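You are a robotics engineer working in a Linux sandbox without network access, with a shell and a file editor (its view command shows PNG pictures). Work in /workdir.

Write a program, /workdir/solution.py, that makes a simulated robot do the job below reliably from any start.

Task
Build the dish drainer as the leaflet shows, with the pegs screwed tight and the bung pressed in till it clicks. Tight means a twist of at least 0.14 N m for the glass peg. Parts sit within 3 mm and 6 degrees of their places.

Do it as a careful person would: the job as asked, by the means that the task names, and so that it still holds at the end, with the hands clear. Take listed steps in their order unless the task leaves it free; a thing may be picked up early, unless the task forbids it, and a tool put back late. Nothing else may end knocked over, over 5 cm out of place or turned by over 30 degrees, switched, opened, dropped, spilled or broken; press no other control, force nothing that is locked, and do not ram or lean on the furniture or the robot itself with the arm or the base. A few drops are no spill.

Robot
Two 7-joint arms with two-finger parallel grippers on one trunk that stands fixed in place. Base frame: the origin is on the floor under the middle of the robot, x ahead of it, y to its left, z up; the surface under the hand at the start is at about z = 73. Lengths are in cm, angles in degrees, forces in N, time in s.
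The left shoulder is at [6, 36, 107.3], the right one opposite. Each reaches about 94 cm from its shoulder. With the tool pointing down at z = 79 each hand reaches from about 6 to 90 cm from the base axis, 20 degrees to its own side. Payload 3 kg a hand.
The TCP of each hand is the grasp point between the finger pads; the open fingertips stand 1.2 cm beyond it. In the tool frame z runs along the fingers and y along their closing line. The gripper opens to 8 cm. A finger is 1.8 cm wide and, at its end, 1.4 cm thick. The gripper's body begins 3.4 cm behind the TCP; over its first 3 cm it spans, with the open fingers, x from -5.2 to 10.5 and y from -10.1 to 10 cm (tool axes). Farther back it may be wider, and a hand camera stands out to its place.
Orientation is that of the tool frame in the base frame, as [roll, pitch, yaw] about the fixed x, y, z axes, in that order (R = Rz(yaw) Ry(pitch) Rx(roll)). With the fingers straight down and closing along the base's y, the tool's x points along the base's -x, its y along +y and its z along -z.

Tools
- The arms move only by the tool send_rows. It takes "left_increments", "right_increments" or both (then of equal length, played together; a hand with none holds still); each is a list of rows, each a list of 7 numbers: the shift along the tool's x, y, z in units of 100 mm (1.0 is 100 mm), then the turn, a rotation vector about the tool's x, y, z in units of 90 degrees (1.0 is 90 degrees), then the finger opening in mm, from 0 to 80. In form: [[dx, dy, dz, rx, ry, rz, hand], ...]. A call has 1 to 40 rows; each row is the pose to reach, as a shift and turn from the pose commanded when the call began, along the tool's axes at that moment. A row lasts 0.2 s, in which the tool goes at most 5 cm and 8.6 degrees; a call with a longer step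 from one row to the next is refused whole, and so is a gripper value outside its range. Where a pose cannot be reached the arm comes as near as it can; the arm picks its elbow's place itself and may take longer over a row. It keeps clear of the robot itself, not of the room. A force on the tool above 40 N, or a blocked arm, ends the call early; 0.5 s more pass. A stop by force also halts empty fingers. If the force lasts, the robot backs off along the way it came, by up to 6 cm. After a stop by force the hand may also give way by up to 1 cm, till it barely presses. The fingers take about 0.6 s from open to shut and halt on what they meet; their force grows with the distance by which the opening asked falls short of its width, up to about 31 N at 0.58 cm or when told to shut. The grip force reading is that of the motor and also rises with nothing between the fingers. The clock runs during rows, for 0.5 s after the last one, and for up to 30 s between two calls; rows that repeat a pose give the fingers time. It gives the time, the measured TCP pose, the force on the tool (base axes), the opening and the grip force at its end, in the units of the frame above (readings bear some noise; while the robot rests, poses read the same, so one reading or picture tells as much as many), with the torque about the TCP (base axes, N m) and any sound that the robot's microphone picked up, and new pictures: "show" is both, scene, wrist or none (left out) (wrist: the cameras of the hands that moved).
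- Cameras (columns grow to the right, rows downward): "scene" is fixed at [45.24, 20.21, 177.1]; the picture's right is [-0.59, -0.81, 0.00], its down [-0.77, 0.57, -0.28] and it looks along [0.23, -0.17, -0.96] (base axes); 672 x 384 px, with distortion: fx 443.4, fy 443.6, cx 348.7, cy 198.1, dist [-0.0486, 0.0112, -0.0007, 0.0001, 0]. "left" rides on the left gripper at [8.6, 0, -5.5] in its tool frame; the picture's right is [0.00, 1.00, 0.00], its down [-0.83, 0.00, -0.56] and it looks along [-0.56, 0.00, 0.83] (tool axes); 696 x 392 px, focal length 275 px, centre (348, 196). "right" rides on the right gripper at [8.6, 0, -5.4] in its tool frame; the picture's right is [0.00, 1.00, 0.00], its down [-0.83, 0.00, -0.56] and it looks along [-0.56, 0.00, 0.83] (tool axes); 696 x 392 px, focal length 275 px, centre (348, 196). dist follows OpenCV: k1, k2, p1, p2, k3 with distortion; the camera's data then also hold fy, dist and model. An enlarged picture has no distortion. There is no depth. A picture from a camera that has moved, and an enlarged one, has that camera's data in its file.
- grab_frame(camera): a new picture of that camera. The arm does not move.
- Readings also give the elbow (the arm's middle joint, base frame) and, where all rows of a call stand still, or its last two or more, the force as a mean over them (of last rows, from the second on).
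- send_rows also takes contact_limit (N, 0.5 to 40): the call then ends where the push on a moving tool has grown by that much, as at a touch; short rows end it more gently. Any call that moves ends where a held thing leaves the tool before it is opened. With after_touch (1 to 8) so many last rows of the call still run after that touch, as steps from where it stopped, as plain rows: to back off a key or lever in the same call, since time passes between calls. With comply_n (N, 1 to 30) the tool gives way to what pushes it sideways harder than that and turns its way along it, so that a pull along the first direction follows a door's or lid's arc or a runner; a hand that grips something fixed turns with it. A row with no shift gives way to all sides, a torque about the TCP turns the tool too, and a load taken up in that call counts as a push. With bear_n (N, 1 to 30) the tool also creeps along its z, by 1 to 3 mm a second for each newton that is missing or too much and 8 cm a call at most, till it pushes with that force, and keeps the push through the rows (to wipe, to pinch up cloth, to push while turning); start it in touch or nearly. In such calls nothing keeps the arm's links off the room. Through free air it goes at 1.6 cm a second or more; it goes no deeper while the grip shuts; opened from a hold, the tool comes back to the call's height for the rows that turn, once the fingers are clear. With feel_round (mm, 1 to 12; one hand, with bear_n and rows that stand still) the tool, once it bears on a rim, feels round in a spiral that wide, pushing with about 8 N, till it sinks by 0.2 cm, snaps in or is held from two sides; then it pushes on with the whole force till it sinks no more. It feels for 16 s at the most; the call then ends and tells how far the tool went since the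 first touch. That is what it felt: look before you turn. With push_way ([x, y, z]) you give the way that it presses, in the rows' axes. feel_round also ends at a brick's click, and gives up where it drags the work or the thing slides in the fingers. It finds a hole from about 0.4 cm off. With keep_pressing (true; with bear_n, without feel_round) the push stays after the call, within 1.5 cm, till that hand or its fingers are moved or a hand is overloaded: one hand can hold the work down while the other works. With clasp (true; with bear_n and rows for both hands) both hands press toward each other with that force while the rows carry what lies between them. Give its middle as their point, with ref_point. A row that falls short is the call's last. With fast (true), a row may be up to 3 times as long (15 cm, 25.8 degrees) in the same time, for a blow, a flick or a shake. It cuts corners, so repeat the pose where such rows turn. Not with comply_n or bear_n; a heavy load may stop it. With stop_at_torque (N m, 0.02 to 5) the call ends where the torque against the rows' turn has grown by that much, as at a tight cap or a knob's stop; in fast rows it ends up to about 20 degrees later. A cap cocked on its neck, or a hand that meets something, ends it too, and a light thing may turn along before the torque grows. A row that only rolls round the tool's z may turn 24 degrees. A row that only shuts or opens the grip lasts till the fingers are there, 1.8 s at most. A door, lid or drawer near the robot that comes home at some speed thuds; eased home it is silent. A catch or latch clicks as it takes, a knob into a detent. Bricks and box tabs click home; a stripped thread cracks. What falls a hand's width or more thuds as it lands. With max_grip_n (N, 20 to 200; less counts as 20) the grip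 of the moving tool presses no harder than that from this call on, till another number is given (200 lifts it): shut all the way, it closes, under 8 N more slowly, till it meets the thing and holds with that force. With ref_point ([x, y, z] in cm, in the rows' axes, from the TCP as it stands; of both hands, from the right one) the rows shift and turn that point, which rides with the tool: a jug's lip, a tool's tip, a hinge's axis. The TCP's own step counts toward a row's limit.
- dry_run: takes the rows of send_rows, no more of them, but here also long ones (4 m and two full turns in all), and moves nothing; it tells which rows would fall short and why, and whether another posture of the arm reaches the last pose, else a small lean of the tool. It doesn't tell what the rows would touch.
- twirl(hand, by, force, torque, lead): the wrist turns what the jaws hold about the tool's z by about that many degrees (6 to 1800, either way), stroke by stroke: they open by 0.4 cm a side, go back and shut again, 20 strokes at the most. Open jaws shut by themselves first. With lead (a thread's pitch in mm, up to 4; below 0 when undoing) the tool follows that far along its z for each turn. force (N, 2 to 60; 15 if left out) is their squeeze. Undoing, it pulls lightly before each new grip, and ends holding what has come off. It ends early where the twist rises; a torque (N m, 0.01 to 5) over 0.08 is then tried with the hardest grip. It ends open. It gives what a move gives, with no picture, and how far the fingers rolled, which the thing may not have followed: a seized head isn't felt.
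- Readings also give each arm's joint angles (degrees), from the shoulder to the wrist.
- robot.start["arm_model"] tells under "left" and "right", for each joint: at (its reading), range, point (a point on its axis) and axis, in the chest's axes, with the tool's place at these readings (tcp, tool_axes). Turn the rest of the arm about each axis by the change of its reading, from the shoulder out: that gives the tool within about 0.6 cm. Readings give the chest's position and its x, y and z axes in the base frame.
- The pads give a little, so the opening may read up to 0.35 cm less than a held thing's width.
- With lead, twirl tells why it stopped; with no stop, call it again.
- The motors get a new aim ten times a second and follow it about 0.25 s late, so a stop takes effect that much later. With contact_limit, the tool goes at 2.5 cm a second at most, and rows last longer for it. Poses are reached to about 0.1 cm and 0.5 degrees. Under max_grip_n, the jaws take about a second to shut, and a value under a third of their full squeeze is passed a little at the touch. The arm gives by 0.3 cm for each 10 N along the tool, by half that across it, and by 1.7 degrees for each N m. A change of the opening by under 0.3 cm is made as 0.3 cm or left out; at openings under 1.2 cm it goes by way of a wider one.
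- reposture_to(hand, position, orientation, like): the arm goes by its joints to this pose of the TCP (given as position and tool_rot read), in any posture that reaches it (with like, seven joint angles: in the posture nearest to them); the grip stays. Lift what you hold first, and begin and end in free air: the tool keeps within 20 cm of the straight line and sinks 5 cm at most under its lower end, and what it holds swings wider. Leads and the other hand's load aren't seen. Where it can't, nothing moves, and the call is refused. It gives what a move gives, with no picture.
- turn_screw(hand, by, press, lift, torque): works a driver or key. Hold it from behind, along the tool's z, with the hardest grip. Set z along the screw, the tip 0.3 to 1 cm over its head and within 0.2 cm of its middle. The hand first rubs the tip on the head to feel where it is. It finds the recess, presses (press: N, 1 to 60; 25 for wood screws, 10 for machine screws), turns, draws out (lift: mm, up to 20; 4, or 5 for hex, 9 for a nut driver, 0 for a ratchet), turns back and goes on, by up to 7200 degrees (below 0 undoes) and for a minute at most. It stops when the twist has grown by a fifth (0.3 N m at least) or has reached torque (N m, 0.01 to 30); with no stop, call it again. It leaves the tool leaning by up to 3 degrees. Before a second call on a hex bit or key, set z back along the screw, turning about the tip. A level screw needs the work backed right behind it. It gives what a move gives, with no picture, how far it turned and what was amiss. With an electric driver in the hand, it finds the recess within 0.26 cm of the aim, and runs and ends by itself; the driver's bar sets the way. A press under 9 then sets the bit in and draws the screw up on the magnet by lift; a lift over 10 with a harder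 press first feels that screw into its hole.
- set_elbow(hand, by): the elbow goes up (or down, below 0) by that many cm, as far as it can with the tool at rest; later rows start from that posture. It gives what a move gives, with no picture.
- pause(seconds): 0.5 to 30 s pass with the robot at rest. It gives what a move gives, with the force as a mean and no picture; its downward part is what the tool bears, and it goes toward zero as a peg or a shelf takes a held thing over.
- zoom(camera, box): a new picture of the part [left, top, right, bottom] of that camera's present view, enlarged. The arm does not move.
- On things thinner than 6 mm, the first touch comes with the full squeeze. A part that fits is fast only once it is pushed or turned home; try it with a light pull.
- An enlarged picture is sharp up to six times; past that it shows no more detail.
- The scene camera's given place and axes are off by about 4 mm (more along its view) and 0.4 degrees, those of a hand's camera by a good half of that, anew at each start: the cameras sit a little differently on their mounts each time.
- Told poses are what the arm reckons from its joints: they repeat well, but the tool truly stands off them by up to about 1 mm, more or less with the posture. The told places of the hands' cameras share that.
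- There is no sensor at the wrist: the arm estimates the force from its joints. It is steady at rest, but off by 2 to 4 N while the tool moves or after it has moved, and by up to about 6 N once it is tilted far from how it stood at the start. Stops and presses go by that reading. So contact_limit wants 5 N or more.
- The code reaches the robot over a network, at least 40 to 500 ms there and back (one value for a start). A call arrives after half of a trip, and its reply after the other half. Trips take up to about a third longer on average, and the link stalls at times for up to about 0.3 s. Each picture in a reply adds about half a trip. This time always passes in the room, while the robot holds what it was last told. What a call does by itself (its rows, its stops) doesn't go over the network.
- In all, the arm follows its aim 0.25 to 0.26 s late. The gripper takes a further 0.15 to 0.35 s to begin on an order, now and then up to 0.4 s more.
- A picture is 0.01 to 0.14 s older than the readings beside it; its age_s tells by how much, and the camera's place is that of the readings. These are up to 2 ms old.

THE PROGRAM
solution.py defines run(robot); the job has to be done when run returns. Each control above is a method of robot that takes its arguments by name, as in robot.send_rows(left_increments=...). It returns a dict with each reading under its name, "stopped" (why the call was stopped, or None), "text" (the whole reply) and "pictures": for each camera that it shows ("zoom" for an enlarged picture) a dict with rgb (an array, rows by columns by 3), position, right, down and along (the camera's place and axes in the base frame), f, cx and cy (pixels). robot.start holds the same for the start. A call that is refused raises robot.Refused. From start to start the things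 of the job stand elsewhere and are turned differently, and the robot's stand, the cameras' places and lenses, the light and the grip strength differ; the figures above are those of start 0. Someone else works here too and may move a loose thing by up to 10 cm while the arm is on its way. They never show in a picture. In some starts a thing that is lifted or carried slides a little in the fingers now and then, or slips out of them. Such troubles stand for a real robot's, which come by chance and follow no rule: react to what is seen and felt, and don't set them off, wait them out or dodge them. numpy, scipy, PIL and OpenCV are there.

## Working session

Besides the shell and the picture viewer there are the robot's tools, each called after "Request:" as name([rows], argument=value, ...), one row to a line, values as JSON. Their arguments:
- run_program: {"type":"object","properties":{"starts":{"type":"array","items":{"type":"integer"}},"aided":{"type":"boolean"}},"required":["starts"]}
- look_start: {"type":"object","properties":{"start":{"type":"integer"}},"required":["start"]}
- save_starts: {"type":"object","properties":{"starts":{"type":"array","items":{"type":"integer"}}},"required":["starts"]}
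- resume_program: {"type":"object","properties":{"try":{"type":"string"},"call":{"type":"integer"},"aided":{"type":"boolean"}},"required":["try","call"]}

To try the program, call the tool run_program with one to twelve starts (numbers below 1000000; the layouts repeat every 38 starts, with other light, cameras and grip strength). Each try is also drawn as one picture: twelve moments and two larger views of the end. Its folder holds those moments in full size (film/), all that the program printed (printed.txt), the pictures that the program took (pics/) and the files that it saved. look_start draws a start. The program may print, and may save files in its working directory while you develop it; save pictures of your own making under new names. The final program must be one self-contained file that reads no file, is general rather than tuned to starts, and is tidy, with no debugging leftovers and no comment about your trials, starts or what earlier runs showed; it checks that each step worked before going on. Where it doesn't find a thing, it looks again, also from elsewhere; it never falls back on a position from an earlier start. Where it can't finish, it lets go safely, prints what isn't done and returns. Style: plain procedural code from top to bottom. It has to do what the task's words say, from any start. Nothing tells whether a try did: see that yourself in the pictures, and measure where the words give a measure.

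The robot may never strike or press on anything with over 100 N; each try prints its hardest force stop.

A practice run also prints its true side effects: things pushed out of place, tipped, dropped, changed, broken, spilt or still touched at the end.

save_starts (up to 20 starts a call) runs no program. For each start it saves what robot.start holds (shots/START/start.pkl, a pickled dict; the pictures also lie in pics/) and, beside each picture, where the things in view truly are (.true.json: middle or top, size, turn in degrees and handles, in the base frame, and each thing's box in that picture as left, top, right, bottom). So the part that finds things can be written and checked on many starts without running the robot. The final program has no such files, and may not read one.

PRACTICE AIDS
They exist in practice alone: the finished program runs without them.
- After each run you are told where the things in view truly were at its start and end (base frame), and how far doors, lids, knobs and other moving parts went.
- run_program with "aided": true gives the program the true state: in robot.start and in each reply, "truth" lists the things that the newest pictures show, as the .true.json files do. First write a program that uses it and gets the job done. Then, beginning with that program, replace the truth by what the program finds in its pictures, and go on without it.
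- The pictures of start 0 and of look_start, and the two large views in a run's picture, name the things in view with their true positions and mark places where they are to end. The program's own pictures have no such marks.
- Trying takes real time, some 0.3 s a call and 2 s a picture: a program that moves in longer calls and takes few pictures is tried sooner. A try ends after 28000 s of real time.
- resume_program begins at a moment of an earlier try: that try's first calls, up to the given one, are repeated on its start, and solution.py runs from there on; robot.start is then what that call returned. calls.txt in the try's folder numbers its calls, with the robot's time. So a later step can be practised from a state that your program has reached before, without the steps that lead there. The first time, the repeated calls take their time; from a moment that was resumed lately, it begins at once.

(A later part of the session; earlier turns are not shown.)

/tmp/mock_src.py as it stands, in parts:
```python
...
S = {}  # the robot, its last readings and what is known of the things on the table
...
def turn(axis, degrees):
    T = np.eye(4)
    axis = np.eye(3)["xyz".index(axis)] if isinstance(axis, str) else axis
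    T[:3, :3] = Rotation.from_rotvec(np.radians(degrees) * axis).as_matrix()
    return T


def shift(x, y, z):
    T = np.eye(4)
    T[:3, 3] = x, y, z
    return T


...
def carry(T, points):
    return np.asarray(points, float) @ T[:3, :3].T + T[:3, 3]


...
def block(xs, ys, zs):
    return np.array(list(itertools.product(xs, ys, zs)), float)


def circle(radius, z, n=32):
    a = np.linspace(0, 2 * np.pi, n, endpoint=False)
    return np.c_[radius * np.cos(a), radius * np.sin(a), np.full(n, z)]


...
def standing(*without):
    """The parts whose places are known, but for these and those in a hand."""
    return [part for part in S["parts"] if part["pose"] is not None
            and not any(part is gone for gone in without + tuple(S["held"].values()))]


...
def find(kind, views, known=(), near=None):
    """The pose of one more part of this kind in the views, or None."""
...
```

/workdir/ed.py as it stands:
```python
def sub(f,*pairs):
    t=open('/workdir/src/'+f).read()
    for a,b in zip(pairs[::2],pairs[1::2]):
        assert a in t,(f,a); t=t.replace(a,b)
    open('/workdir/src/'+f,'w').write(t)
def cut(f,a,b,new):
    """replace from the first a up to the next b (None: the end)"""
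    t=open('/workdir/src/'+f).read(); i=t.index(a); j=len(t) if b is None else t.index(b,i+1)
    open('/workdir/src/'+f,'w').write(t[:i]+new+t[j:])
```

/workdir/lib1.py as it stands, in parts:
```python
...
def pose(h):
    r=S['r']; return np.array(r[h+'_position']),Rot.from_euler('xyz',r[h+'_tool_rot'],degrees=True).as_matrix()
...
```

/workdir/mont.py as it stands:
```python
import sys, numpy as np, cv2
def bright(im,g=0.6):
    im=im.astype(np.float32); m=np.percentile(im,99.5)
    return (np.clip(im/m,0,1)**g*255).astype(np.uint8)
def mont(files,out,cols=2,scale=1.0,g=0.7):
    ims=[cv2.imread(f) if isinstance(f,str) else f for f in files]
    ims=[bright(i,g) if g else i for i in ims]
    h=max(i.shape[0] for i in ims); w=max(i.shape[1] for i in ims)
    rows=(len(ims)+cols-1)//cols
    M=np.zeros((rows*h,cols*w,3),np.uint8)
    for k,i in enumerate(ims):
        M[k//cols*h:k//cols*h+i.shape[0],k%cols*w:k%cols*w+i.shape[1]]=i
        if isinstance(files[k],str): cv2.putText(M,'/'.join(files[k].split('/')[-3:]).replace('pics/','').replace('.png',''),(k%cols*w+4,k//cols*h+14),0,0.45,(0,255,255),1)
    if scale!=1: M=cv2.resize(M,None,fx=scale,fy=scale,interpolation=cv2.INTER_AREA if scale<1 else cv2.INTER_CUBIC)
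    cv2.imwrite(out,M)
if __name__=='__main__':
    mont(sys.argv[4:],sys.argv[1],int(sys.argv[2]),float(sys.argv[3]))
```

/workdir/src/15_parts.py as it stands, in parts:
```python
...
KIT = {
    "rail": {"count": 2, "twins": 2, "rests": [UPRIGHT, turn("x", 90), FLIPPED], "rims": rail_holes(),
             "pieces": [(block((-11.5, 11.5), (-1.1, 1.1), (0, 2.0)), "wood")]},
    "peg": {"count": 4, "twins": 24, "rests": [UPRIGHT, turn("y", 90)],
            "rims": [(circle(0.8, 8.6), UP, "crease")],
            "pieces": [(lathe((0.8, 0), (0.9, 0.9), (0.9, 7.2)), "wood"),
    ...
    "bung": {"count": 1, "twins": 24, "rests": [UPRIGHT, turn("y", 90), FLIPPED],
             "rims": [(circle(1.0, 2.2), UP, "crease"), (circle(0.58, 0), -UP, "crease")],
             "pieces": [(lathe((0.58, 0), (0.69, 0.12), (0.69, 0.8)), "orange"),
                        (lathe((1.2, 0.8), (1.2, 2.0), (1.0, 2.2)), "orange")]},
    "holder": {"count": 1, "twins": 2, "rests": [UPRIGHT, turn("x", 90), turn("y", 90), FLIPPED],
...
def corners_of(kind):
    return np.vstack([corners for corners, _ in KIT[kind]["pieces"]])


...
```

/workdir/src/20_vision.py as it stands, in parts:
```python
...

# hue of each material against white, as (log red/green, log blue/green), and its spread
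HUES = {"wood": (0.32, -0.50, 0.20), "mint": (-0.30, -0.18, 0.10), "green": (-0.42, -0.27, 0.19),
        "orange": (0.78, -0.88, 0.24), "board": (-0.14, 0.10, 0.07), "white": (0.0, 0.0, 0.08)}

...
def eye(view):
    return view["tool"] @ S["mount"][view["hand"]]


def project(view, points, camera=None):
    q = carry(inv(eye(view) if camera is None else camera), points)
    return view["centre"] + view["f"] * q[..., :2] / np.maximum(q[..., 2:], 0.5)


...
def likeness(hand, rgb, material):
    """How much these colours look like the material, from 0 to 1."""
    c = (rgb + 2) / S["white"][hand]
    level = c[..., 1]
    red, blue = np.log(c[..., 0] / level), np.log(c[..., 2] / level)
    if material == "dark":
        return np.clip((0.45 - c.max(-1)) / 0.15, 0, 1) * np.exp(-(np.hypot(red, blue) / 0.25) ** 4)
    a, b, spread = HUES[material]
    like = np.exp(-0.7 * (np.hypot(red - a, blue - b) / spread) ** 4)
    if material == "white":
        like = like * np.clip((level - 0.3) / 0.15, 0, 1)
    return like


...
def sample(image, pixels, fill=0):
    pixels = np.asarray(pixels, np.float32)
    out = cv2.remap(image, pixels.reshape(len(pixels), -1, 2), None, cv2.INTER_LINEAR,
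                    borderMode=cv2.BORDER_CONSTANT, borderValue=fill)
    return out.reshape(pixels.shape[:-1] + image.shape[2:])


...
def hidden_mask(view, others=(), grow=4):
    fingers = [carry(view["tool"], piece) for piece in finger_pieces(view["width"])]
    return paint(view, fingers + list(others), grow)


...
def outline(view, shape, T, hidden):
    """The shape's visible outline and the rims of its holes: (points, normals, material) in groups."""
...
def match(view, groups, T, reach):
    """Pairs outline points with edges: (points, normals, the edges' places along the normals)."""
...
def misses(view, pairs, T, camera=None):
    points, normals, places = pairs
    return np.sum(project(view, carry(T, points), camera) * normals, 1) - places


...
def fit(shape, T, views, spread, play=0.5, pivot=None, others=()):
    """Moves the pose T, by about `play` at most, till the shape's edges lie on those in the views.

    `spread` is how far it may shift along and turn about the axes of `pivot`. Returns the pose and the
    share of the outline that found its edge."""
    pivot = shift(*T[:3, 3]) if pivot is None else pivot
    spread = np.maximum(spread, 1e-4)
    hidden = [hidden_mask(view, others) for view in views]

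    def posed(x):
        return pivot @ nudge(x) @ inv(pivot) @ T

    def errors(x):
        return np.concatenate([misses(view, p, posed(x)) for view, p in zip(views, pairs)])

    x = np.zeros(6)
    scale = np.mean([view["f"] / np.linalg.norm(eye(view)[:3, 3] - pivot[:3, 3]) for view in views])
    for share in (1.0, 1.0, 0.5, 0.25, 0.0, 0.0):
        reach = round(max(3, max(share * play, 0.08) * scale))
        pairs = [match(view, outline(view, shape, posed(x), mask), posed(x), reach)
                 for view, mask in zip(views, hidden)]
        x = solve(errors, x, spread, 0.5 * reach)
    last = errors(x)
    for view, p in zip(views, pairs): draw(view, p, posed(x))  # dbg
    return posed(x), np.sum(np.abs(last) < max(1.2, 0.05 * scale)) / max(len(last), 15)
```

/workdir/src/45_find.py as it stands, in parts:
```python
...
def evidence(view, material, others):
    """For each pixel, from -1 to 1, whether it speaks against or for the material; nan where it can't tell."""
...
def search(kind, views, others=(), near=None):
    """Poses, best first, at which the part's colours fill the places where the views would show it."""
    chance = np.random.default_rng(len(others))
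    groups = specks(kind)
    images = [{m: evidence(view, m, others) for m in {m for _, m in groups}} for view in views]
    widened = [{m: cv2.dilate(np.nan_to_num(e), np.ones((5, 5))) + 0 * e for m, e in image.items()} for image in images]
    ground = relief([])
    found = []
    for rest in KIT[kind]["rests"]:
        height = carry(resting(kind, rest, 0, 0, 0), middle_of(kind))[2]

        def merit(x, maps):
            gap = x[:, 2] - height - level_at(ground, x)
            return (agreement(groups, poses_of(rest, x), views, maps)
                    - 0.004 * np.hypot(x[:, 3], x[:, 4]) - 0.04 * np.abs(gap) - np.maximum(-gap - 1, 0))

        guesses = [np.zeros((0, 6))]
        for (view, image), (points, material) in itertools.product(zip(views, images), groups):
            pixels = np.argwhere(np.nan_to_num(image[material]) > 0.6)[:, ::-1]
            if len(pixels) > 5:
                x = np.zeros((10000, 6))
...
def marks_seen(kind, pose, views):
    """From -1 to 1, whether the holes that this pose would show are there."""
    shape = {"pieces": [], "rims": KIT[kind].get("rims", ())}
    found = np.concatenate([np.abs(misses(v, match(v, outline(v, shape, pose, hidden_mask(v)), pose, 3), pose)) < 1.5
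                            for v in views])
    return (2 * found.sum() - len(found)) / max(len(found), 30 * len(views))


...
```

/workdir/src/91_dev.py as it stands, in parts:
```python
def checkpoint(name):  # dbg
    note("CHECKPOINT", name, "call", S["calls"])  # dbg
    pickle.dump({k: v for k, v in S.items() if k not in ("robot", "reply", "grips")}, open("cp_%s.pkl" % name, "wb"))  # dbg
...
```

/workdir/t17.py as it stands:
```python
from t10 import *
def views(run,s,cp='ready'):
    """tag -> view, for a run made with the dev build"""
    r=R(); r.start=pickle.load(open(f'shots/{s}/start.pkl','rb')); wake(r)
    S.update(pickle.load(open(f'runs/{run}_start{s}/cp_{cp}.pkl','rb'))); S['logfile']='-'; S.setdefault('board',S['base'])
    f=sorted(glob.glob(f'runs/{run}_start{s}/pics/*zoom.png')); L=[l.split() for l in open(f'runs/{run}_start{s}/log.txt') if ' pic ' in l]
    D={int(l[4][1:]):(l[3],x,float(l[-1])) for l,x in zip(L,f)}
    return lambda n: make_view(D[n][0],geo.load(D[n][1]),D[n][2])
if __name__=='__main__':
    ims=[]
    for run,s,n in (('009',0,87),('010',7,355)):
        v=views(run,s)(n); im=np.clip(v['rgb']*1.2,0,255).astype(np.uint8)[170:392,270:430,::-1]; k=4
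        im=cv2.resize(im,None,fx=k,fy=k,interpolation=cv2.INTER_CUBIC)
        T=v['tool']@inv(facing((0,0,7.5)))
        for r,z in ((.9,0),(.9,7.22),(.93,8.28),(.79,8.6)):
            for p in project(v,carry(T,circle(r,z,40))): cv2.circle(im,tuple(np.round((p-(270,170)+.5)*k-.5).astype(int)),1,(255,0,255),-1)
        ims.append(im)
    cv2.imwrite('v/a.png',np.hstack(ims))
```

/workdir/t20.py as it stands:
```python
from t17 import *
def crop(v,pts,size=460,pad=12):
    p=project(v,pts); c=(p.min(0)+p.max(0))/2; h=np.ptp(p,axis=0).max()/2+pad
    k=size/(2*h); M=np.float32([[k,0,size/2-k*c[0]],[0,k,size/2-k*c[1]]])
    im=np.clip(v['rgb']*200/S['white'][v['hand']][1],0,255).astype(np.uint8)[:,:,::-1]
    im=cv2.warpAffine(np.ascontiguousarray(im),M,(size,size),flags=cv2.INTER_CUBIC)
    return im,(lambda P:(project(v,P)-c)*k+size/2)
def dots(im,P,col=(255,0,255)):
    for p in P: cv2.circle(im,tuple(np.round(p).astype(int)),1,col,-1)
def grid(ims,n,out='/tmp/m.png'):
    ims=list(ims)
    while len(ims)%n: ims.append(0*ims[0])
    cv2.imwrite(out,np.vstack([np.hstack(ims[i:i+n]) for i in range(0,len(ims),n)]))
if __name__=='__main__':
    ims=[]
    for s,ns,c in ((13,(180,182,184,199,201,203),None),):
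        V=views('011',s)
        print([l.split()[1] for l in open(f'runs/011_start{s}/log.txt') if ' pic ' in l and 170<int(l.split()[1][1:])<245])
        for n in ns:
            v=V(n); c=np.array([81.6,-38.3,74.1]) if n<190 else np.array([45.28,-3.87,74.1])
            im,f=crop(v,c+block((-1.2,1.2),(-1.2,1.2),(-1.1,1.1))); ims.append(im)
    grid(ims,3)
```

```bash
cd /workdir; cat > ev.sh <<'E'
#!/bin/bash
# ev.sh RUN_startS [pattern] : event lines
grep -E "${2:-STEP|LOST|in place|insert|leg |Trace|Error|clear way|in hand|slid|socket|pressed|take |heard}" runs/$1/log.txt | sed -E 's/ +/ /g; s/\[ /[/g; s/ \]/]/g; s/ q \[[^]]*\]//; s/ T \[[^]]*\]//; s/-0\. /0 /g; s/0\.([ ]|\])/0\1/g; s/stopped in row ([0-9]+) \([a-z]+ hand\): the force on the tool changed by as much as was asked[^|]*/TOUCH \1/' | cut -d' ' -f2- | cut -c1-${3:-130}
E
chmod +x ev.sh; for s in 5 12; do echo == $s; ./ev.sh 012_start$s; done
```

```text
== 5
#47 leg bung right 11.9 True [83.55 -39.95 75.35 -3.09 -0.75 0 145.68] [60.79 -18.86 77.18 6.49 3.75 0 -59.99]
#49 take bung right q0.57 [-0.18 -0.09 0.28 -4.42 3.38 -0.19] [83.61 -40.1 73.27]
#57 in hand bung q0.74 [-0.04 0.01 -0.06 -0.01 -0.25 0.01]
#57 slid? q0.88 [-0.01 0 0.01 -0.12 -7.95 -0.03]
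#57 slid? q0.82 [-0.07 0 0.05 -0.1 -7.93 -0.02]
#57 socket q1.00 [0 0 0 0 0 -0]
#59 insert bung short 0.92 of 0.8
#60 insert pushed short 0.90 0
#60 insert bung short 0.90 of 0.8
#62 insert wiggled short 0.69
#63 r 17 [60.99 -18.71 77.16] y-60 t15 e [0.01 0.06 1.36] [0 -0.1 0.1] F [2.6 3.1 -1.3] w 2.27 contact=22 heard: snap | TOUCH 14
#63 insert pushed short 0.06 1
#68 pressed home short 0.11 0
#70 in place bung q0.71 [0 0 0.11 -0.36 -0.51 0.06] apart 0.12
#70 STEP 11 bung True
#70 leg holder left 10.8 False [62.34 33.43 82.3 -10.77 -1.01 0 65.37] [46.53 -6.56 81.47 0 0 0 0]
#73 take holder left q0.71 [-0.56 -0.17 -0.05 -1.3 1.67 -0.21] [62.57 32.42 73.89]
#79 in hand holder q0.62 [0.18 0.03 0.05 0.09 1.27 -0.19]
#79 slid? q0.66 [0.22 0.03 0.03 0.12 1.43 -0.28]
#79 slid? q0.66 [0.22 0.02 0.02 0.12 1.46 -0.31]
#83 leg holder right 5.5 True [46.53 -6.56 81.47 0 0 0 -0] [69.65 -18.28 83.25 0 0 0 0.22]
#87 take holder right q0.71 [0.04 0 0 0 0 -0.53] [46.57 -6.55 73.07]
#93 in hand holder q0.67 [0.01 -0.02 -0.03 0.81 -0.37 0.16]
#93 socket q1.00 [0.03 -0.01 0 0 0 0.01]
#97 insert holder short -0.13 of 0.95
#98 insert pushed short -0.15 1
#101 in place holder q0.80 [0.02 0 -0.25 -0.37 0.61 0.13] apart 0.33
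#101 STEP 12 holder True
#101 leg divider right 4.4 True [59.25 16.24 84.27 0 0 0 0.01] [69.65 -18.38 85.35 0 0 0 0.32]
#103 take divider right q0.81 [-0.31 0.87 0.1 4.5 1.56 0.89] [60.12 16.55 74.17]
#103 leg divider right 4.5 True [59.33 16.27 84.33 1.6 -4.49 0 0.9] [69.65 -18.38 85.35 0 0 0 0.32]
#105 take divider right q0.68 [0.24 -0.78 -0.03 -4.5 -1.57 -1.08] [59.35 16.31 74.07]
#105 leg divider right 4.4 True [59.35 16.31 84.27 0 0 0 -0.18] [69.65 -18.38 85.35 0 0 0 0.32]
#107 take divider right q0.79 [-0.25 0.73 -0.02 3.92 1.37 1.] [60.09 16.56 74.04]
#107 leg divider right 4.5 True [59.39 16.31 84.22 1.39 -3.92 0 0.82] [69.65 -18.38 85.35 0 0 0 0.32]
#109 take divider right q0.80 [0.03 0.1 0.06 0.84 0.23 0.22] [60.19 16.53 74.11]
#115 in hand divider q0.67 [0.08 -0.01 0.06 0.51 2.7 -0.14]
#115 slid? q0.90 [-0.12 -0.02 0.18 0.76 6.9 -0]
#115 slid? q0.89 [-0.12 -0.02 0.19 0.74 6.89 -0.01]
#115 socket q1.00 [0.05 0.07 0 0 0 -0.01]
#118 insert divider short 7.99 of 8.7
#118 insert divider short 7.99 of 8.7
#120 insert wiggled short 1.57
#120 insert divider short 1.57 of 8.7
#122 insert wiggled short -0.19
#123 insert pushed short -0.18 1
#126 in place divider q0.45 [-0.01 0 -0.33 -0.46 -0.56 -0.84] apart 0.40
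#126 STEP 13 divider True
== 12
#52 leg bung right 14.1 True [90.41 -29.13 76.4 1.5 -19.23 0 3.34] [66.6 -3.83 77.11 10.63 10.58 0 134.86]
#55 take bung right q0.89 [-0.05 0.03 0.05 1.78 1.61 -7.42] [90.77 -29.09 74.15]
#61 in hand bung q0.83 [0.01 -0.01 0.07 0.19 0.71 -0.04]
#66 in hand bung q0.83 [-0.01 0 0.02 0.14 0.21 -0.03]
#71 in hand bung q0.91 [-0.02 0 0.02 0.12 0.14 -0.03]
#75 STEP 11 bung False
#75 leg holder left 5.6 True [71.26 42.3 82.29 -2.29 -7.14 0 -17.74] [75.05 -3.51 83.22 -0.04 -7.5 0 -0.33]
#78 take holder left q0.86 [-0.02 0.16 -0.02 0.74 -0.08 -0.24] [71.27 42.14 73.87]
#84 in hand holder q0.73 [-0.01 -0.04 -0.24 -0.42 -0.16 0.36]
#84 socket q1.00 [0.1 -0.03 0 0 0 0.01]
#86 insert holder short 0.94 of 0.95
#87 insert pushed short 0.89 0
#87 insert holder short 0.89 of 0.95
#89 insert wiggled short -0.22
#91 insert pushed short -0.23 0
#94 in place holder q0.69 [0.07 -0.02 -0.24 0.04 0.82 0.61] apart 0.38
#94 STEP 12 holder True
#94 leg divider left 6.1 True [69.31 31.29 84.04 0.6 -4.91 0 0.65] [75.04 -3.51 85.32 -0.03 -7.5 0 -0.21]
#96 take divider left q0.74 [-0.06 -0.27 -0.13 -0.92 0.49 -0.59] [69.14 31.33 73.7]
#102 in hand divider q0.98 [-0.09 0 -0.13 0.05 0.61 -0.05]
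#102 socket q0.75 [0.12 0.01 0 0 0 0.02]
#104 insert divider short 7.95 of 8.7
#104 insert divider short 7.95 of 8.7
#106 insert wiggled short 1.74
#106 insert divider short 1.74 of 8.7
#108 insert wiggled short -0.21
#109 insert pushed short -0.21 0
#112 in place divider q0.43 [0 0 -0.35 -0.6 -0.36 0.22] apart 0.39
#112 STEP 13 divider True
```

```bash
cd /workdir && ./ev.sh 012_start0
```

```text
#44 leg bung right 29.6 False [75.4 -39. 76.19 10.13 0.16 0 -87.95] [50.74 6.35 74.92 10.61 10.61 0 -45.]
#48 take bung right q0.45 [0.34 0.11 -0.08 1.58 -4.86 0.07] [75.32 -39.91 75.17]
#62 leg bung right 10.3 True [75.38 -38.8 76.41 13.52 0.27 0 -81.46] [65.87 -13.75 77.06 10.6 10.62 0 -44.95]
#66 take bung right q0.60 [-0.09 -0.05 -0.12 0.1 2.35 -20.39] [75.33 -38.62 73.97]
#73 in hand bung q0.84 [0.04 -0.01 -0.06 0 -1.27 -0]
#73 slid? q0.92 [0.12 -0.01 -0.11 0.04 -2.19 0.01]
#73 slid? q0.90 [0.04 0 -0.06 0.03 -2.5 0.01]
#73 socket q0.87 [-0.01 0 0 0 0 0]
#75 insert bung short 0.79 of 0.8
#76 r 18 [65.82 -13.74 77.05] y-45 t16 e [0 0.02 1.38] [0 0 0] F [1.5 0.7 1.7] w 2.28 contact=22 heard: snap | TOUCH 16
#76 insert pushed short 0.08 1
#81 pressed home short 0.15 0
#83 in place bung q0.72 [0 0 0.09 -0.14 -0.42 -0] apart 0.09
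#83 STEP 11 bung True
#83 leg holder left 9.5 False [61.24 32.21 82.37 0 0 0 60.97] [51.49 -1.39 81.37 0 0 0 0]
#86 take holder left q0.58 [0.02 0.05 0 0 0 0.01] [61.28 32.17 73.97]
#92 in hand holder q0.73 [-0.01 0.04 0.03 -0.39 -0.65 -0.27]
#96 leg holder right 4.7 True [51.49 -1.39 81.37 0 0 0 -0] [74.31 -13.38 83.2 0 0 0 0.02]
#100 take holder right q0.85 [0.01 -0.05 0 0 0 -0.11] [51.5 -1.44 72.97]
#106 in hand holder q0.68 [0.07 -0.01 0.01 0.17 0.43 0.07]
#106 socket q1.00 [0.04 0 0 0 0 0.01]
#109 insert holder short 0.91 of 0.95
#110 insert pushed short 0.61 1
#110 insert holder short 0.61 of 0.95
#112 insert wiggled short 0.58
#113 insert pushed short 0.24 1
#116 in place holder q0.45 [0.03 -0.01 0.5 -0.59 0.99 -0.84] apart 0.63
#116 STEP 12 holder True
#135 leg divider right 9.2 True [64.27 21.38 83.99 -0.03 -13.66 0 -0.03] [74.51 -13.35 85.3 0.03 -15. 0 0.13]
#138 take divider right q0.72 [0.05 -0.17 0.18 -1.34 -0.02 0.06] [64.29 21.43 73.97]
#144 in hand divider q0.87 [-0.05 0 -0.01 0.03 1.44 -0.05]
#144 slid? q0.94 [-0.2 0 0.07 -0.01 2.35 -0.05]
#144 slid? q0.93 [-0.16 0 0.05 -0.02 2.15 -0.05]
#144 socket q0.49 [-0.02 0.01 0 0 0 -0.01]
#146 insert divider short 8.68 of 8.7
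#146 insert divider short 8.68 of 8.7
#148 insert wiggled short 7.51
#148 insert divider short 7.51 of 8.7
#150 insert wiggled short 7.31
#150 insert divider short 7.31 of 8.7
#152 insert wiggled short 5.55
#155 in hand divider q0.88 [-0.09 -0.01 0.05 0.01 -2.79 -0.06]
#155 slid? q0.93 [-0.18 -0.01 0.09 -0.01 -2.47 -0.04]
#155 slid? q0.93 [-0.15 -0.01 0.08 0 -2.59 -0.04]
#155 socket q0.90 [0.2 0.05 0 0 0 -0.04]
#158 insert divider short 8.61 of 8.7
#158 insert divider short 8.61 of 8.7
#160 insert wiggled short 7.41
#160 insert divider short 7.41 of 8.7
#162 insert wiggled short 6.94
#162 insert divider short 6.94 of 8.7
#164 insert wiggled short 2.67
#167 in hand divider q0.91 [-0.06 -0.01 0.06 0 -3.55 0.03]
#167 socket q0.89 [-0.03 0.02 0 0 0 -0.01]
#170 insert divider short 8.52 of 8.7
#170 insert divider short 8.52 of 8.7
#172 insert wiggled short 6.99
#172 insert divider short 6.99 of 8.7
#174 insert wiggled short 4.03
#174 insert divider short 4.03 of 8.7
#176 insert wiggled short 0.29
#177 insert pushed short 0.30 1
#180 in place divider q0.40 [-0.01 -0.01 -0.04 1.22 -0.37 -0.47] apart 0.26
#180 STEP 13 divider True
```

```bash
cd /workdir && ./ev.sh 012_start0 "find (bung|divider)"; ./ev.sh 012_start5 "find bung"; ./ev.sh 012_start12 "base q|find bung"; python3 mont.py /tmp/m.png 3 0.66 runs/012_start0/d00{40,42,44,48,66}.jpg runs/012_start5/d00{49,47}.jpg runs/012_start12/d00{61,96}.jpg
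```

```text
#20 find bung 1.76 [75.36 -38.5 75.13] [0 0 1.] yaw -64.8
#20 find divider 0.70
#37 find divider 0.70
#44 find bung 1.42 [75.39 -38.7 75.41] [-0.03 1. -0.08] yaw -85.6
#54 find bung 1.75 [75.4 -38.52 75.07] [0 0 1.] yaw -33.7
#54 find divider 0.70
#62 find bung 1.51 [75.38 -38.58 75.19] [-0.03 0.02 1.] yaw -21.7
#122 find divider 0.70
#128 find divider 0.99 [64.26 21.52 79.17] [0 0 1.] yaw -90.8
#135 find divider 1.05 [64.23 21.38 79.] [0.02 0 1.] yaw 90.0
#20 find bung 1.51 [83.68 -39.94 74.03] [0.04 0.02 1.] yaw -22.4
#47 find bung 1.78 [83.53 -39.99 74.11] [0.09 -0.02 1.] yaw 115.4
#3 find base q0.99 [75.92 8.94 73.98 0 0 0.05]
#20 find bung 1.70 [90.74 -29.07 75.08] [0 0 1.] yaw -51.7
#45 find base q1.00 [72.26 8.53 74.02 0 0 -0.14]
#52 find bung 1.65 [90.75 -29.11 75.21] [-0.07 -0.01 1.] yaw 33.4
#61 base q0.44 [0 -0.05 0.02 0 0 0.02] [-4.25 -0.04 0.07 0 0 -0.06]
#64 find base q0.97 [72.34 8.44 74.04 0 0 -0.35]
#66 base q0.39 [-0.02 -0.01 0.02 0 0 0.05] [-4.19 -0.09 0.09 0 0 -0.24]
#69 find base q0.97 [72.34 8.49 74.02 0 0 -0.33]
#84 base q1.00 [-0.06 0.03 0 0 0 0.03] [-4.23 0 0.05 0 0 -0.24]
#94 base q1.00 [0.03 -0.04 0 0 0 0.1] [-4.2 -0.05 0.05 0 0 -0.14]
#102 base q1.00 [0.03 -0.01 0 0 0 0.01] [-4.17 -0.06 0.04 0 0 -0.14]
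#112 base q1.00 [-0.04 0.02 0 0 0 0.07] [-4.22 -0.04 0.04 0 0 -0.06]
```

View /tmp/m.png

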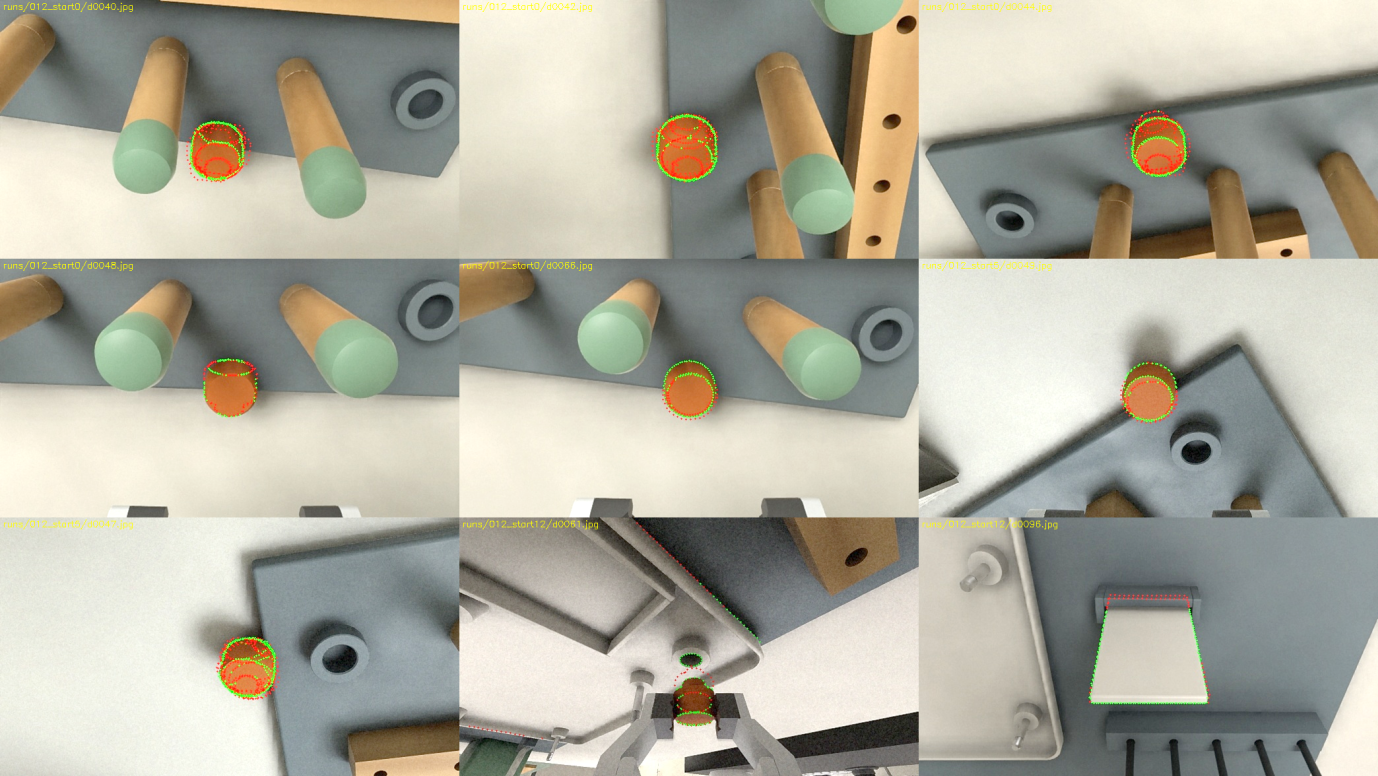

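```bash
cd /workdir && cat > t26.py <<'E'
from t20 import *
for run,s,ns,c in (('012',0,(40,42,44,66),(75.4,-38.7,76.2)),('012',5,(47,49),(83.55,-39.95,75.3)),('012',12,(52,55),(90.8,-29.1,76.2)),('011',13,(224,227),(38.6,11.5,75.2))):
    V=views(run,s)
    for n in ns:
        v=V(n); o=[]
        for P in (circle(.5,0)+c, circle(.3,-1)+c):
            col=(sample(v['rgb'],project(v,P)).mean(0)+2)/S['white'][v['hand']]; o+=[np.log(col[0]/col[1]),np.log(col[2]/col[1]),col[1]]
        print(s,n,np.array(o))
V=views('011',12); v=V(274); 
for px in ((350,320),(350,300),(350,262)):
    col=(v['rgb'][px[1]-1:px[1]+2,px[0]-5:px[0]+5].mean((0,1))+2)/S['white'][v['hand']]; print(np.log(col[0]/col[1]),np.log(col[2]/col[1]),col[1])
V=views('012',0); v=V(40)
for px in ((235,110),(270,85),(460,130),(480,160),(500,25),(30,70)):
    col=(v['rgb'][px[1]-1:px[1]+2,px[0]-2:px[0]+2].mean((0,1))+2)/S['white'][v['hand']]; print('wood',np.array([np.log(col[0]/col[1]),np.log(col[2]/col[1]),col[1]]))
E
python3 t26.py
```

```text
0 40 [ 0.76 -1.02  0.32  0.77 -1.01  0.3 ]
0 42 [ 0.76 -1.01  0.32  0.75 -0.96  0.34]
0 44 [ 0.71 -0.74  0.37  0.73 -0.79  0.36]
0 66 [ 0.73 -0.87  0.39  0.73 -0.88  0.37]
5 47 [ 0.71 -0.75  0.41  0.7  -0.77  0.41]
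5 49 [ 0.66 -0.58  0.42  0.67 -0.6   0.41]
12 52 [ 0.73 -0.81  0.46  0.76 -0.88  0.35]
12 55 [ 0.76 -0.94  0.37  0.76 -0.92  0.38]
13 224 [ 0.71 -0.7   0.36  0.71 -0.7   0.36]
13 227 [ 0.69 -0.71  0.35  0.71 -0.76  0.34]
0.53105852843865 -0.21211912526719168 0.4101123595505618
0.8692340280752479 -1.0803130319560943 0.19400748777925297
0.8603921959372537 -0.834909791795118 0.1767790290746796
wood [ 0.26 -0.42  0.56]
wood [ 0.33 -0.5   0.24]
wood [ 0.35 -0.51  0.39]
wood [ 0.35 -0.54  0.45]
wood [-0.07  0.    0.17]
wood [ 0.3  -0.51  0.38]
```

```bash
cd /workdir && python3 - <<'E'
from ed import *
sub('20_vision.py','''# hue of each material against white, as (log red/green, log blue/green), and its spread
HUES = {"wood": (0.32, -0.50, 0.20), "mint": (-0.30, -0.18, 0.10), "green": (-0.42, -0.27, 0.19),
        "orange": (0.78, -0.88, 0.24), "board": (-0.14, 0.10, 0.07), "white": (0.0, 0.0, 0.08)}''',
'''# hue of each material against white, as log red/green and log blue/green, and the spread of each
HUES = {"wood": (0.32, -0.50, 0.20, 0.20), "mint": (-0.30, -0.18, 0.10, 0.10), "green": (-0.42, -0.27, 0.19, 0.19),
        "orange": (0.75, -0.80, 0.24, 0.50), "board": (-0.14, 0.10, 0.07, 0.07), "white": (0.0, 0.0, 0.08, 0.08)}''',
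'''    a, b, spread = HUES[material]
    like = np.exp(-0.7 * (np.hypot(red - a, blue - b) / spread) ** 4)''','''    a, b, spread_a, spread_b = HUES[material]
    like = np.exp(-0.7 * np.hypot((red - a) / spread_a, (blue - b) / spread_b) ** 4)''')
E
cat > t27.py <<'E'
from t20 import *
import sys
cases=[]
for run,ss in (('011',(0,5,12,13)),('012',(0,5,12))):
    for s in ss:
        L=[l.split() for l in open(f'runs/{run}_start{s}/log.txt')]; pics=[]
        for l in L:
            if len(l)>2 and l[2]=='pic': pics.append((int(l[1][1:]),int(l[5][1:])))
            if len(l)>3 and l[2]=='find' and l[3]=='bung' and pics[-1][1]>500:
                ns=[n for n,f in pics[-3:] if f>500]; c=np.array(' '.join(l[5:]).split(']')[0].strip('[').split(),float); cases.append((run,s,ns,c))
if __name__=='__main__':
  ims=[]
  for k,(run,s,ns,c) in enumerate(cases):
    if len(sys.argv)>1 and str(k) not in sys.argv[1:]: continue
    V=views(run,s); S['verbose']=len(sys.argv)>1; vs=[V(n) for n in ns]; print(k,run,s,ns,end=' ')
    known=[p for p in S['parts'] if p['kind']!='bung' and p['pose'] is not None] if run=='012' else []
    T=find('bung',vs,known,(c[0],c[1],6))
    if T is not None:
      for v in vs:
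        im,f=crop(v,carry(T,corners_of('bung')),230,10)
        for pts,nn,m in outline(v,KIT['bung'],T,hidden_mask(v)): dots(im,f(carry(T,pts)),(255,255,0))
        ims.append(im)
      ims+=[0*im]*(3-len(vs))
  grid(ims,6)
E
time python3 t27.py
```

```text
0 011 0 [146, 148, 150] find bung 1.56 [ 75.39 -38.56  75.19] [-0.03  0.01  1.  ] yaw -153.7
1 011 5 [161, 163, 165] find bung 1.80 [ 83.54 -39.99  74.16] [ 0.09 -0.02  1.  ] yaw 120.1
2 011 12 [262, 264, 266] find bung 1.79 [ 90.76 -29.12  75.2 ] [-0.03 -0.03  1.  ] yaw 95.5
3 011 12 [311, 313, 315] find bung 2.08 [ 84.57 -27.82  75.24] [ 0.    0.01 -1.  ] yaw -33.3
4 011 12 [343, 346, 348] find bung 2.30 [55.56 -6.66 74.28] [-0.73  0.68  0.02] yaw -172.0
5 011 12 [376, 378, 380] find bung 2.27 [55.35 -6.55 74.3 ] [-0.74  0.67  0.02] yaw 89.3
6 011 12 [406, 408, 410] find bung 2.27 [55.17 -6.48 74.29] [-0.74  0.67  0.02] yaw 72.2
7 011 13 [180, 182, 184] find bung 1.97 [ 81.49 -38.29  73.91] [-0. -0. -1.] yaw 70.1
8 011 13 [199, 201, 203] find bung 1.98 [45.28 -3.88 74.01] [ 0.07 -1.    0.  ] yaw -176.2
9 011 13 [220, 222, 224] find bung 1.53 [38.63 11.45 74.01] [ 0.84  0.54 -0.  ] yaw 122.5
10 012 0 [40, 42, 44] find bung 1.45 [ 75.18 -38.59  75.48] [ 0.97 -0.   -0.24] yaw 175.5
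11 012 0 [57, 60, 62] find bung 1.49 [ 75.38 -38.58  75.19] [-0.04  0.02  1.  ] yaw -21.6
12 012 5 [43, 45, 47] find bung 1.74 [ 83.53 -39.99  74.1 ] [ 0.1  -0.02  0.99] yaw 127.3
13 012 12 [48, 50, 52] find bung 1.71 [ 90.75 -29.11  75.21] [-0.07 -0.01  1.  ] yaw -171.0
real	0m42.591s
user	0m39.721s
sys	0m1.565s
```

View /tmp/m.png

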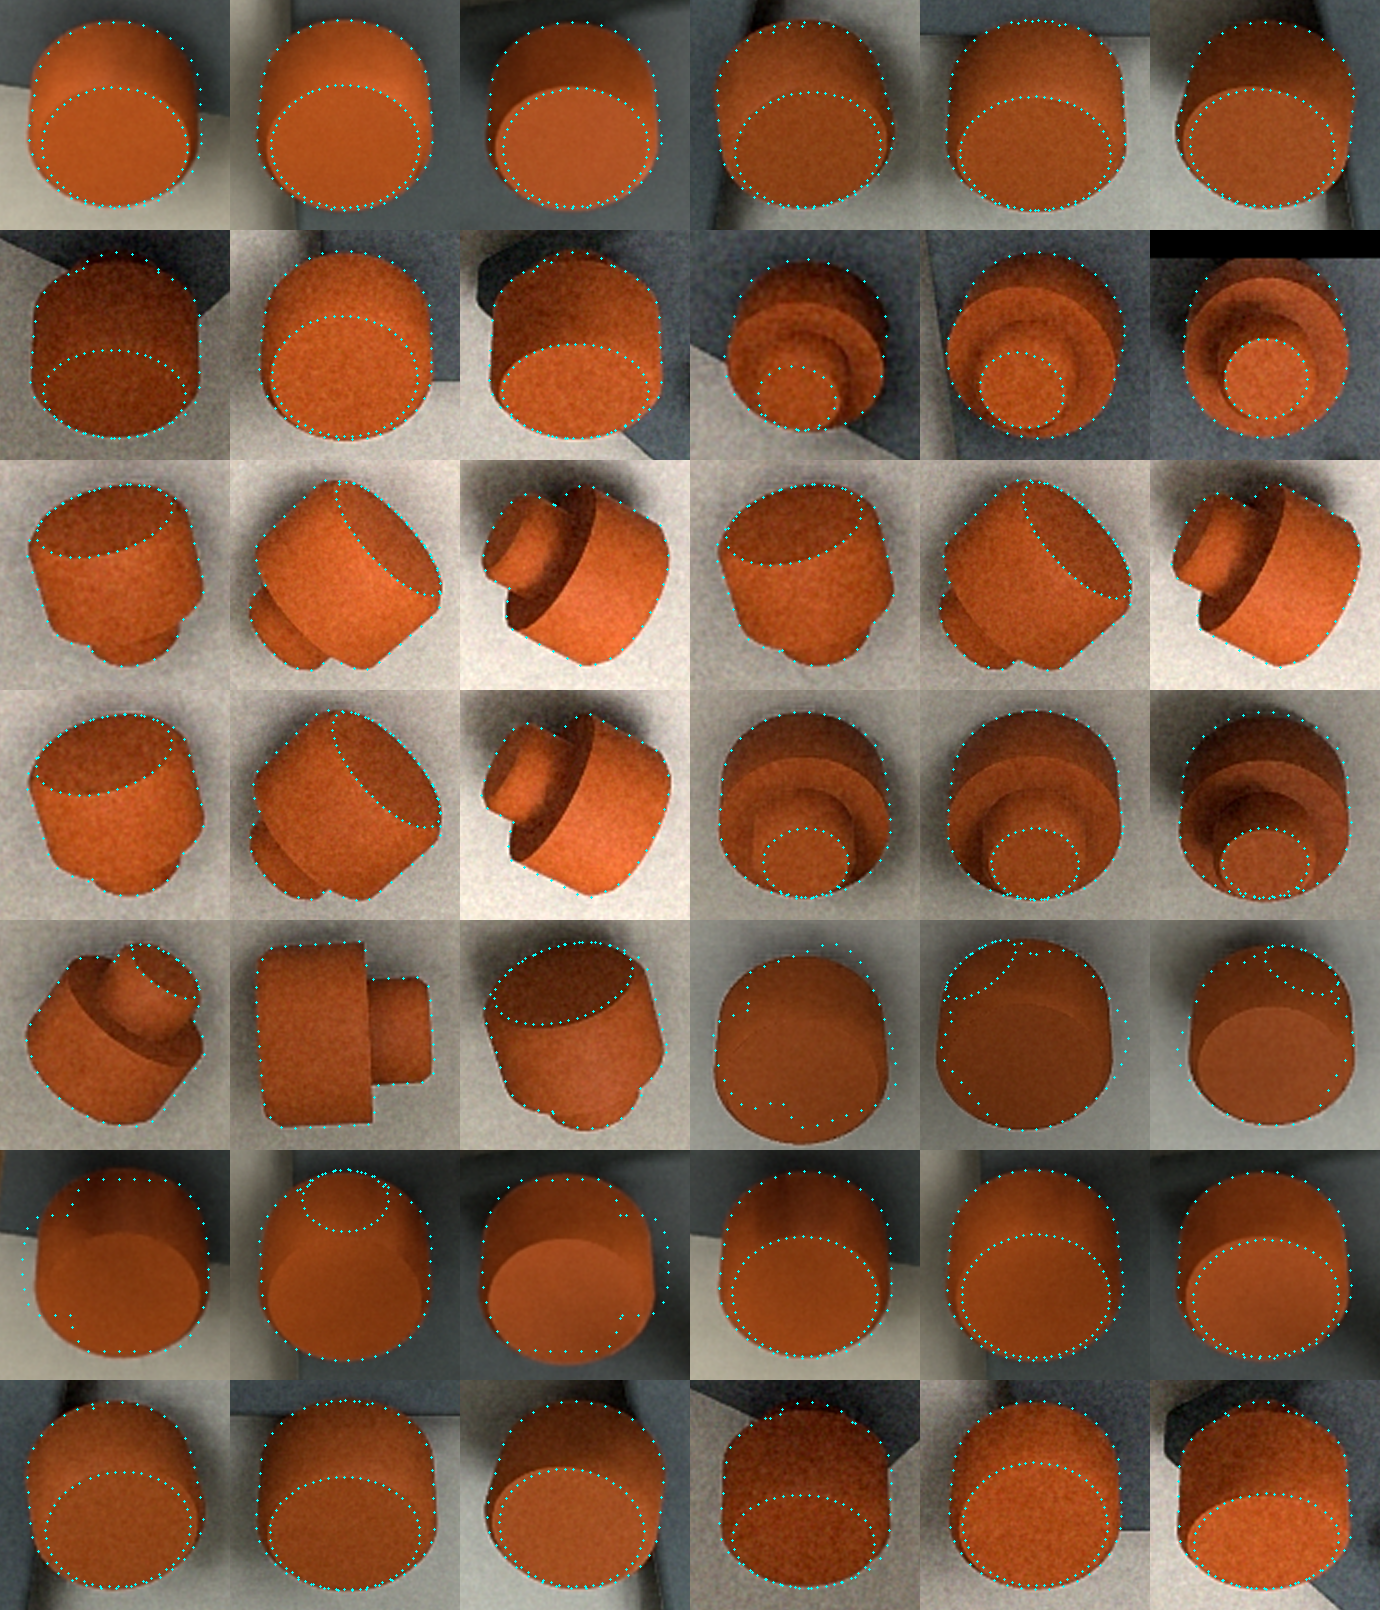

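```bash
cd /workdir && python3 - <<'E'
from ed import *
sub('15_parts.py','circle(1.0, 2.2)','circle(1.04, 2.2)','(1.0, 2.2))','(1.04, 2.2))')
E
python3 t27.py 9 10 0
```

```text
0 011 0 [146, 148, 150]    guess bung 1.00 0.87 2.11 [ 75.38 -38.55  75.2 ] [-0. -0.  1.]
   guess bung 0.98 0.41 1.32 [ 75.38 -38.56  75.17] [ 1.    0.02 -0.  ]
   guess bung 0.98 0.67 1.16 [ 75.37 -38.55  75.8 ] [ 0.  0. -1.]
   guess bung 0.97 0.48 1.34 [ 75.45 -38.55  75.7 ] [-0.99 -0.01  0.1 ]
   guess bung 0.97 0.49 1.41 [ 75.4  -38.72  75.43] [ 0.11  0.99 -0.13]
find bung 2.11 [ 75.38 -38.55  75.2 ] [-0. -0.  1.] yaw -145.7
9 011 13 [220, 222, 224]    guess bung 1.00 0.78 1.89 [38.66 11.46 73.91] [-0.  0.  1.]
   guess bung 0.98 0.52 1.39 [38.71 11.45 74.47] [-0.99  0.02  0.13]
   guess bung 0.98 0.69 1.23 [38.66 11.46 74.55] [-0.02  0.   -1.  ]
   guess bung 0.98 0.37 1.35 [38.62 11.18 74.01] [0.14 0.99 0.  ]
   guess bung 0.98 0.51 1.48 [38.61 11.46 74.01] [ 1.    0.02 -0.  ]
find bung 1.89 [38.66 11.46 73.91] [-0.  0.  1.] yaw 107.2
10 012 0 [40, 42, 44]    guess bung 1.00 0.79 1.93 [ 75.4  -38.57  75.19] [-0. -0.  1.]
   guess bung 0.98 0.52 1.41 [ 75.15 -38.59  75.51] [ 0.96  0.01 -0.27]
   guess bung 0.98 0.46 1.32 [ 75.39 -38.71  75.39] [-0.01  0.99 -0.12]
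   guess bung 0.98 0.63 1.10 [ 75.39 -38.57  75.79] [ 0. -0. -1.]
   guess bung 0.97 0.45 1.30 [ 75.43 -38.39  75.55] [-0.28 -0.95  0.1 ]
find bung 1.93 [ 75.4  -38.57  75.19] [-0. -0.  1.] yaw 13.3
```

```bash
cd /workdir && python3 - <<'E'
from ed import *
sub('20_vision.py','max(1.2, 0.05 * scale)','max(1.2, 0.065 * scale)')
cut('45_find.py','    found = np.concatenate([np.abs(misses','    return (2 * found','''    found = []
    for view in views:
        near = max(1.5, 0.08 * view["f"] / np.linalg.norm(eye(view)[:3, 3] - pose[:3, 3]))
        pairs = match(view, outline(view, shape, pose, hidden_mask(view)), pose, round(2 * near))
        found += list(np.abs(misses(view, pairs, pose)) < near)
''')
sub('45_find.py','2 * found.sum()','2 * sum(found)')
E
python3 t27.py | cut -c1-110; cat > t28.py <<'E'
from t20 import *
ims=[]
for run,s in (('012',0),('011',13)):
    V=views(run,s); L=[l.split() for l in open(f'runs/{run}_start{s}/log.txt')]; pics=[]
    for l in L:
        if len(l)>2 and l[2]=='pic': pics.append(int(l[1][1:]))
        if 'CHECKPOINT' in l: break
    vs=[V(n) for n in pics[-3:]]; T=S['board']@shift(-7.3,22.8,0)@turn('z',90); S['verbose']=1
    find('divider',vs,standing())
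    for v in vs:
        im,f=crop(v,carry(T,corners_of('divider')),230,20); dots(im,f(carry(T,corners_of('divider')))); ims.append(im)
        e=np.nan_to_num(evidence(v,'pale',[])); v2=dict(v,rgb=np.repeat((e[...,None]+1)/2*S['white'][v['hand']][1],3,2)); ims.append(crop(v2,carry(T,corners_of('divider')),230,20)[0])
        col=(sample(v['rgb'],project(v,carry(T,block((-1.5,1.5),(0,),(4,9))))).mean(0)+2)/S['white'][v['hand']]; print(np.log(col[0]/col[1]),np.log(col[2]/col[1]),col[1])
grid(ims,6)
E
python3 t28.py
```

```text
0 011 0 [146, 148, 150] find bung 2.27 [ 75.38 -38.55  75.2 ] [-0. -0.  1.] yaw -145.7
1 011 5 [161, 163, 165] find bung 2.20 [ 83.53 -39.99  74.14] [ 0.13 -0.01  0.99] yaw 70.1
2 011 12 [262, 264, 266] find bung 2.05 [ 90.76 -29.12  75.18] [-0.01 -0.    1.  ] yaw 52.8
3 011 12 [311, 313, 315] find bung 2.11 [ 84.57 -27.82  75.24] [-0.    0.01 -1.  ] yaw 126.5
4 011 12 [343, 346, 348] find bung 2.27 [55.62 -6.67 74.17] [-0.73  0.68 -0.  ] yaw -132.8
5 011 12 [376, 378, 380] find bung 2.35 [55.36 -6.56 74.3 ] [-0.74  0.68  0.  ] yaw 49.8
6 011 12 [406, 408, 410] find bung 2.33 [55.18 -6.48 74.29] [-0.74  0.67  0.  ] yaw 49.4
7 011 13 [180, 182, 184] find bung 2.14 [ 81.49 -38.29  73.91] [-0.  0. -1.] yaw 71.2
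8 011 13 [199, 201, 203] find bung 2.26 [45.28 -3.86 74.01] [ 0.07 -1.    0.  ] yaw -175.7
9 011 13 [220, 222, 224] find bung 1.99 [38.66 11.46 73.91] [-0.  0.  1.] yaw 107.2
10 012 0 [40, 42, 44] find bung 2.15 [ 75.4  -38.57  75.19] [-0. -0.  1.] yaw 13.3
11 012 0 [57, 60, 62] find bung 2.16 [ 75.38 -38.57  75.19] [-0. -0.  1.] yaw 42.6
12 012 5 [43, 45, 47] find bung 2.16 [ 83.52 -39.99  74.09] [ 0.14 -0.01  0.99] yaw -90.5
13 012 12 [48, 50, 52] find bung 2.07 [ 90.75 -29.11  75.19] [-0.04  0.    1.  ] yaw -79.1
find divider 0.70
-0.01714602961812779 -0.021837344985766362 0.6709779251453488
0.0005065859816233958 0.015367834821062265 0.7727079169694767
-0.0012719061489639884 -0.011246212692119173 0.7831066042877907
find divider 0.70
-0.006330340051936501 -0.009664153287663993 0.6362414660754504
-0.005626431455255607 -0.01076901181276971 0.6739205025337838
0.0026988863347711424 -0.018960328463892055 0.6917163745777027
```

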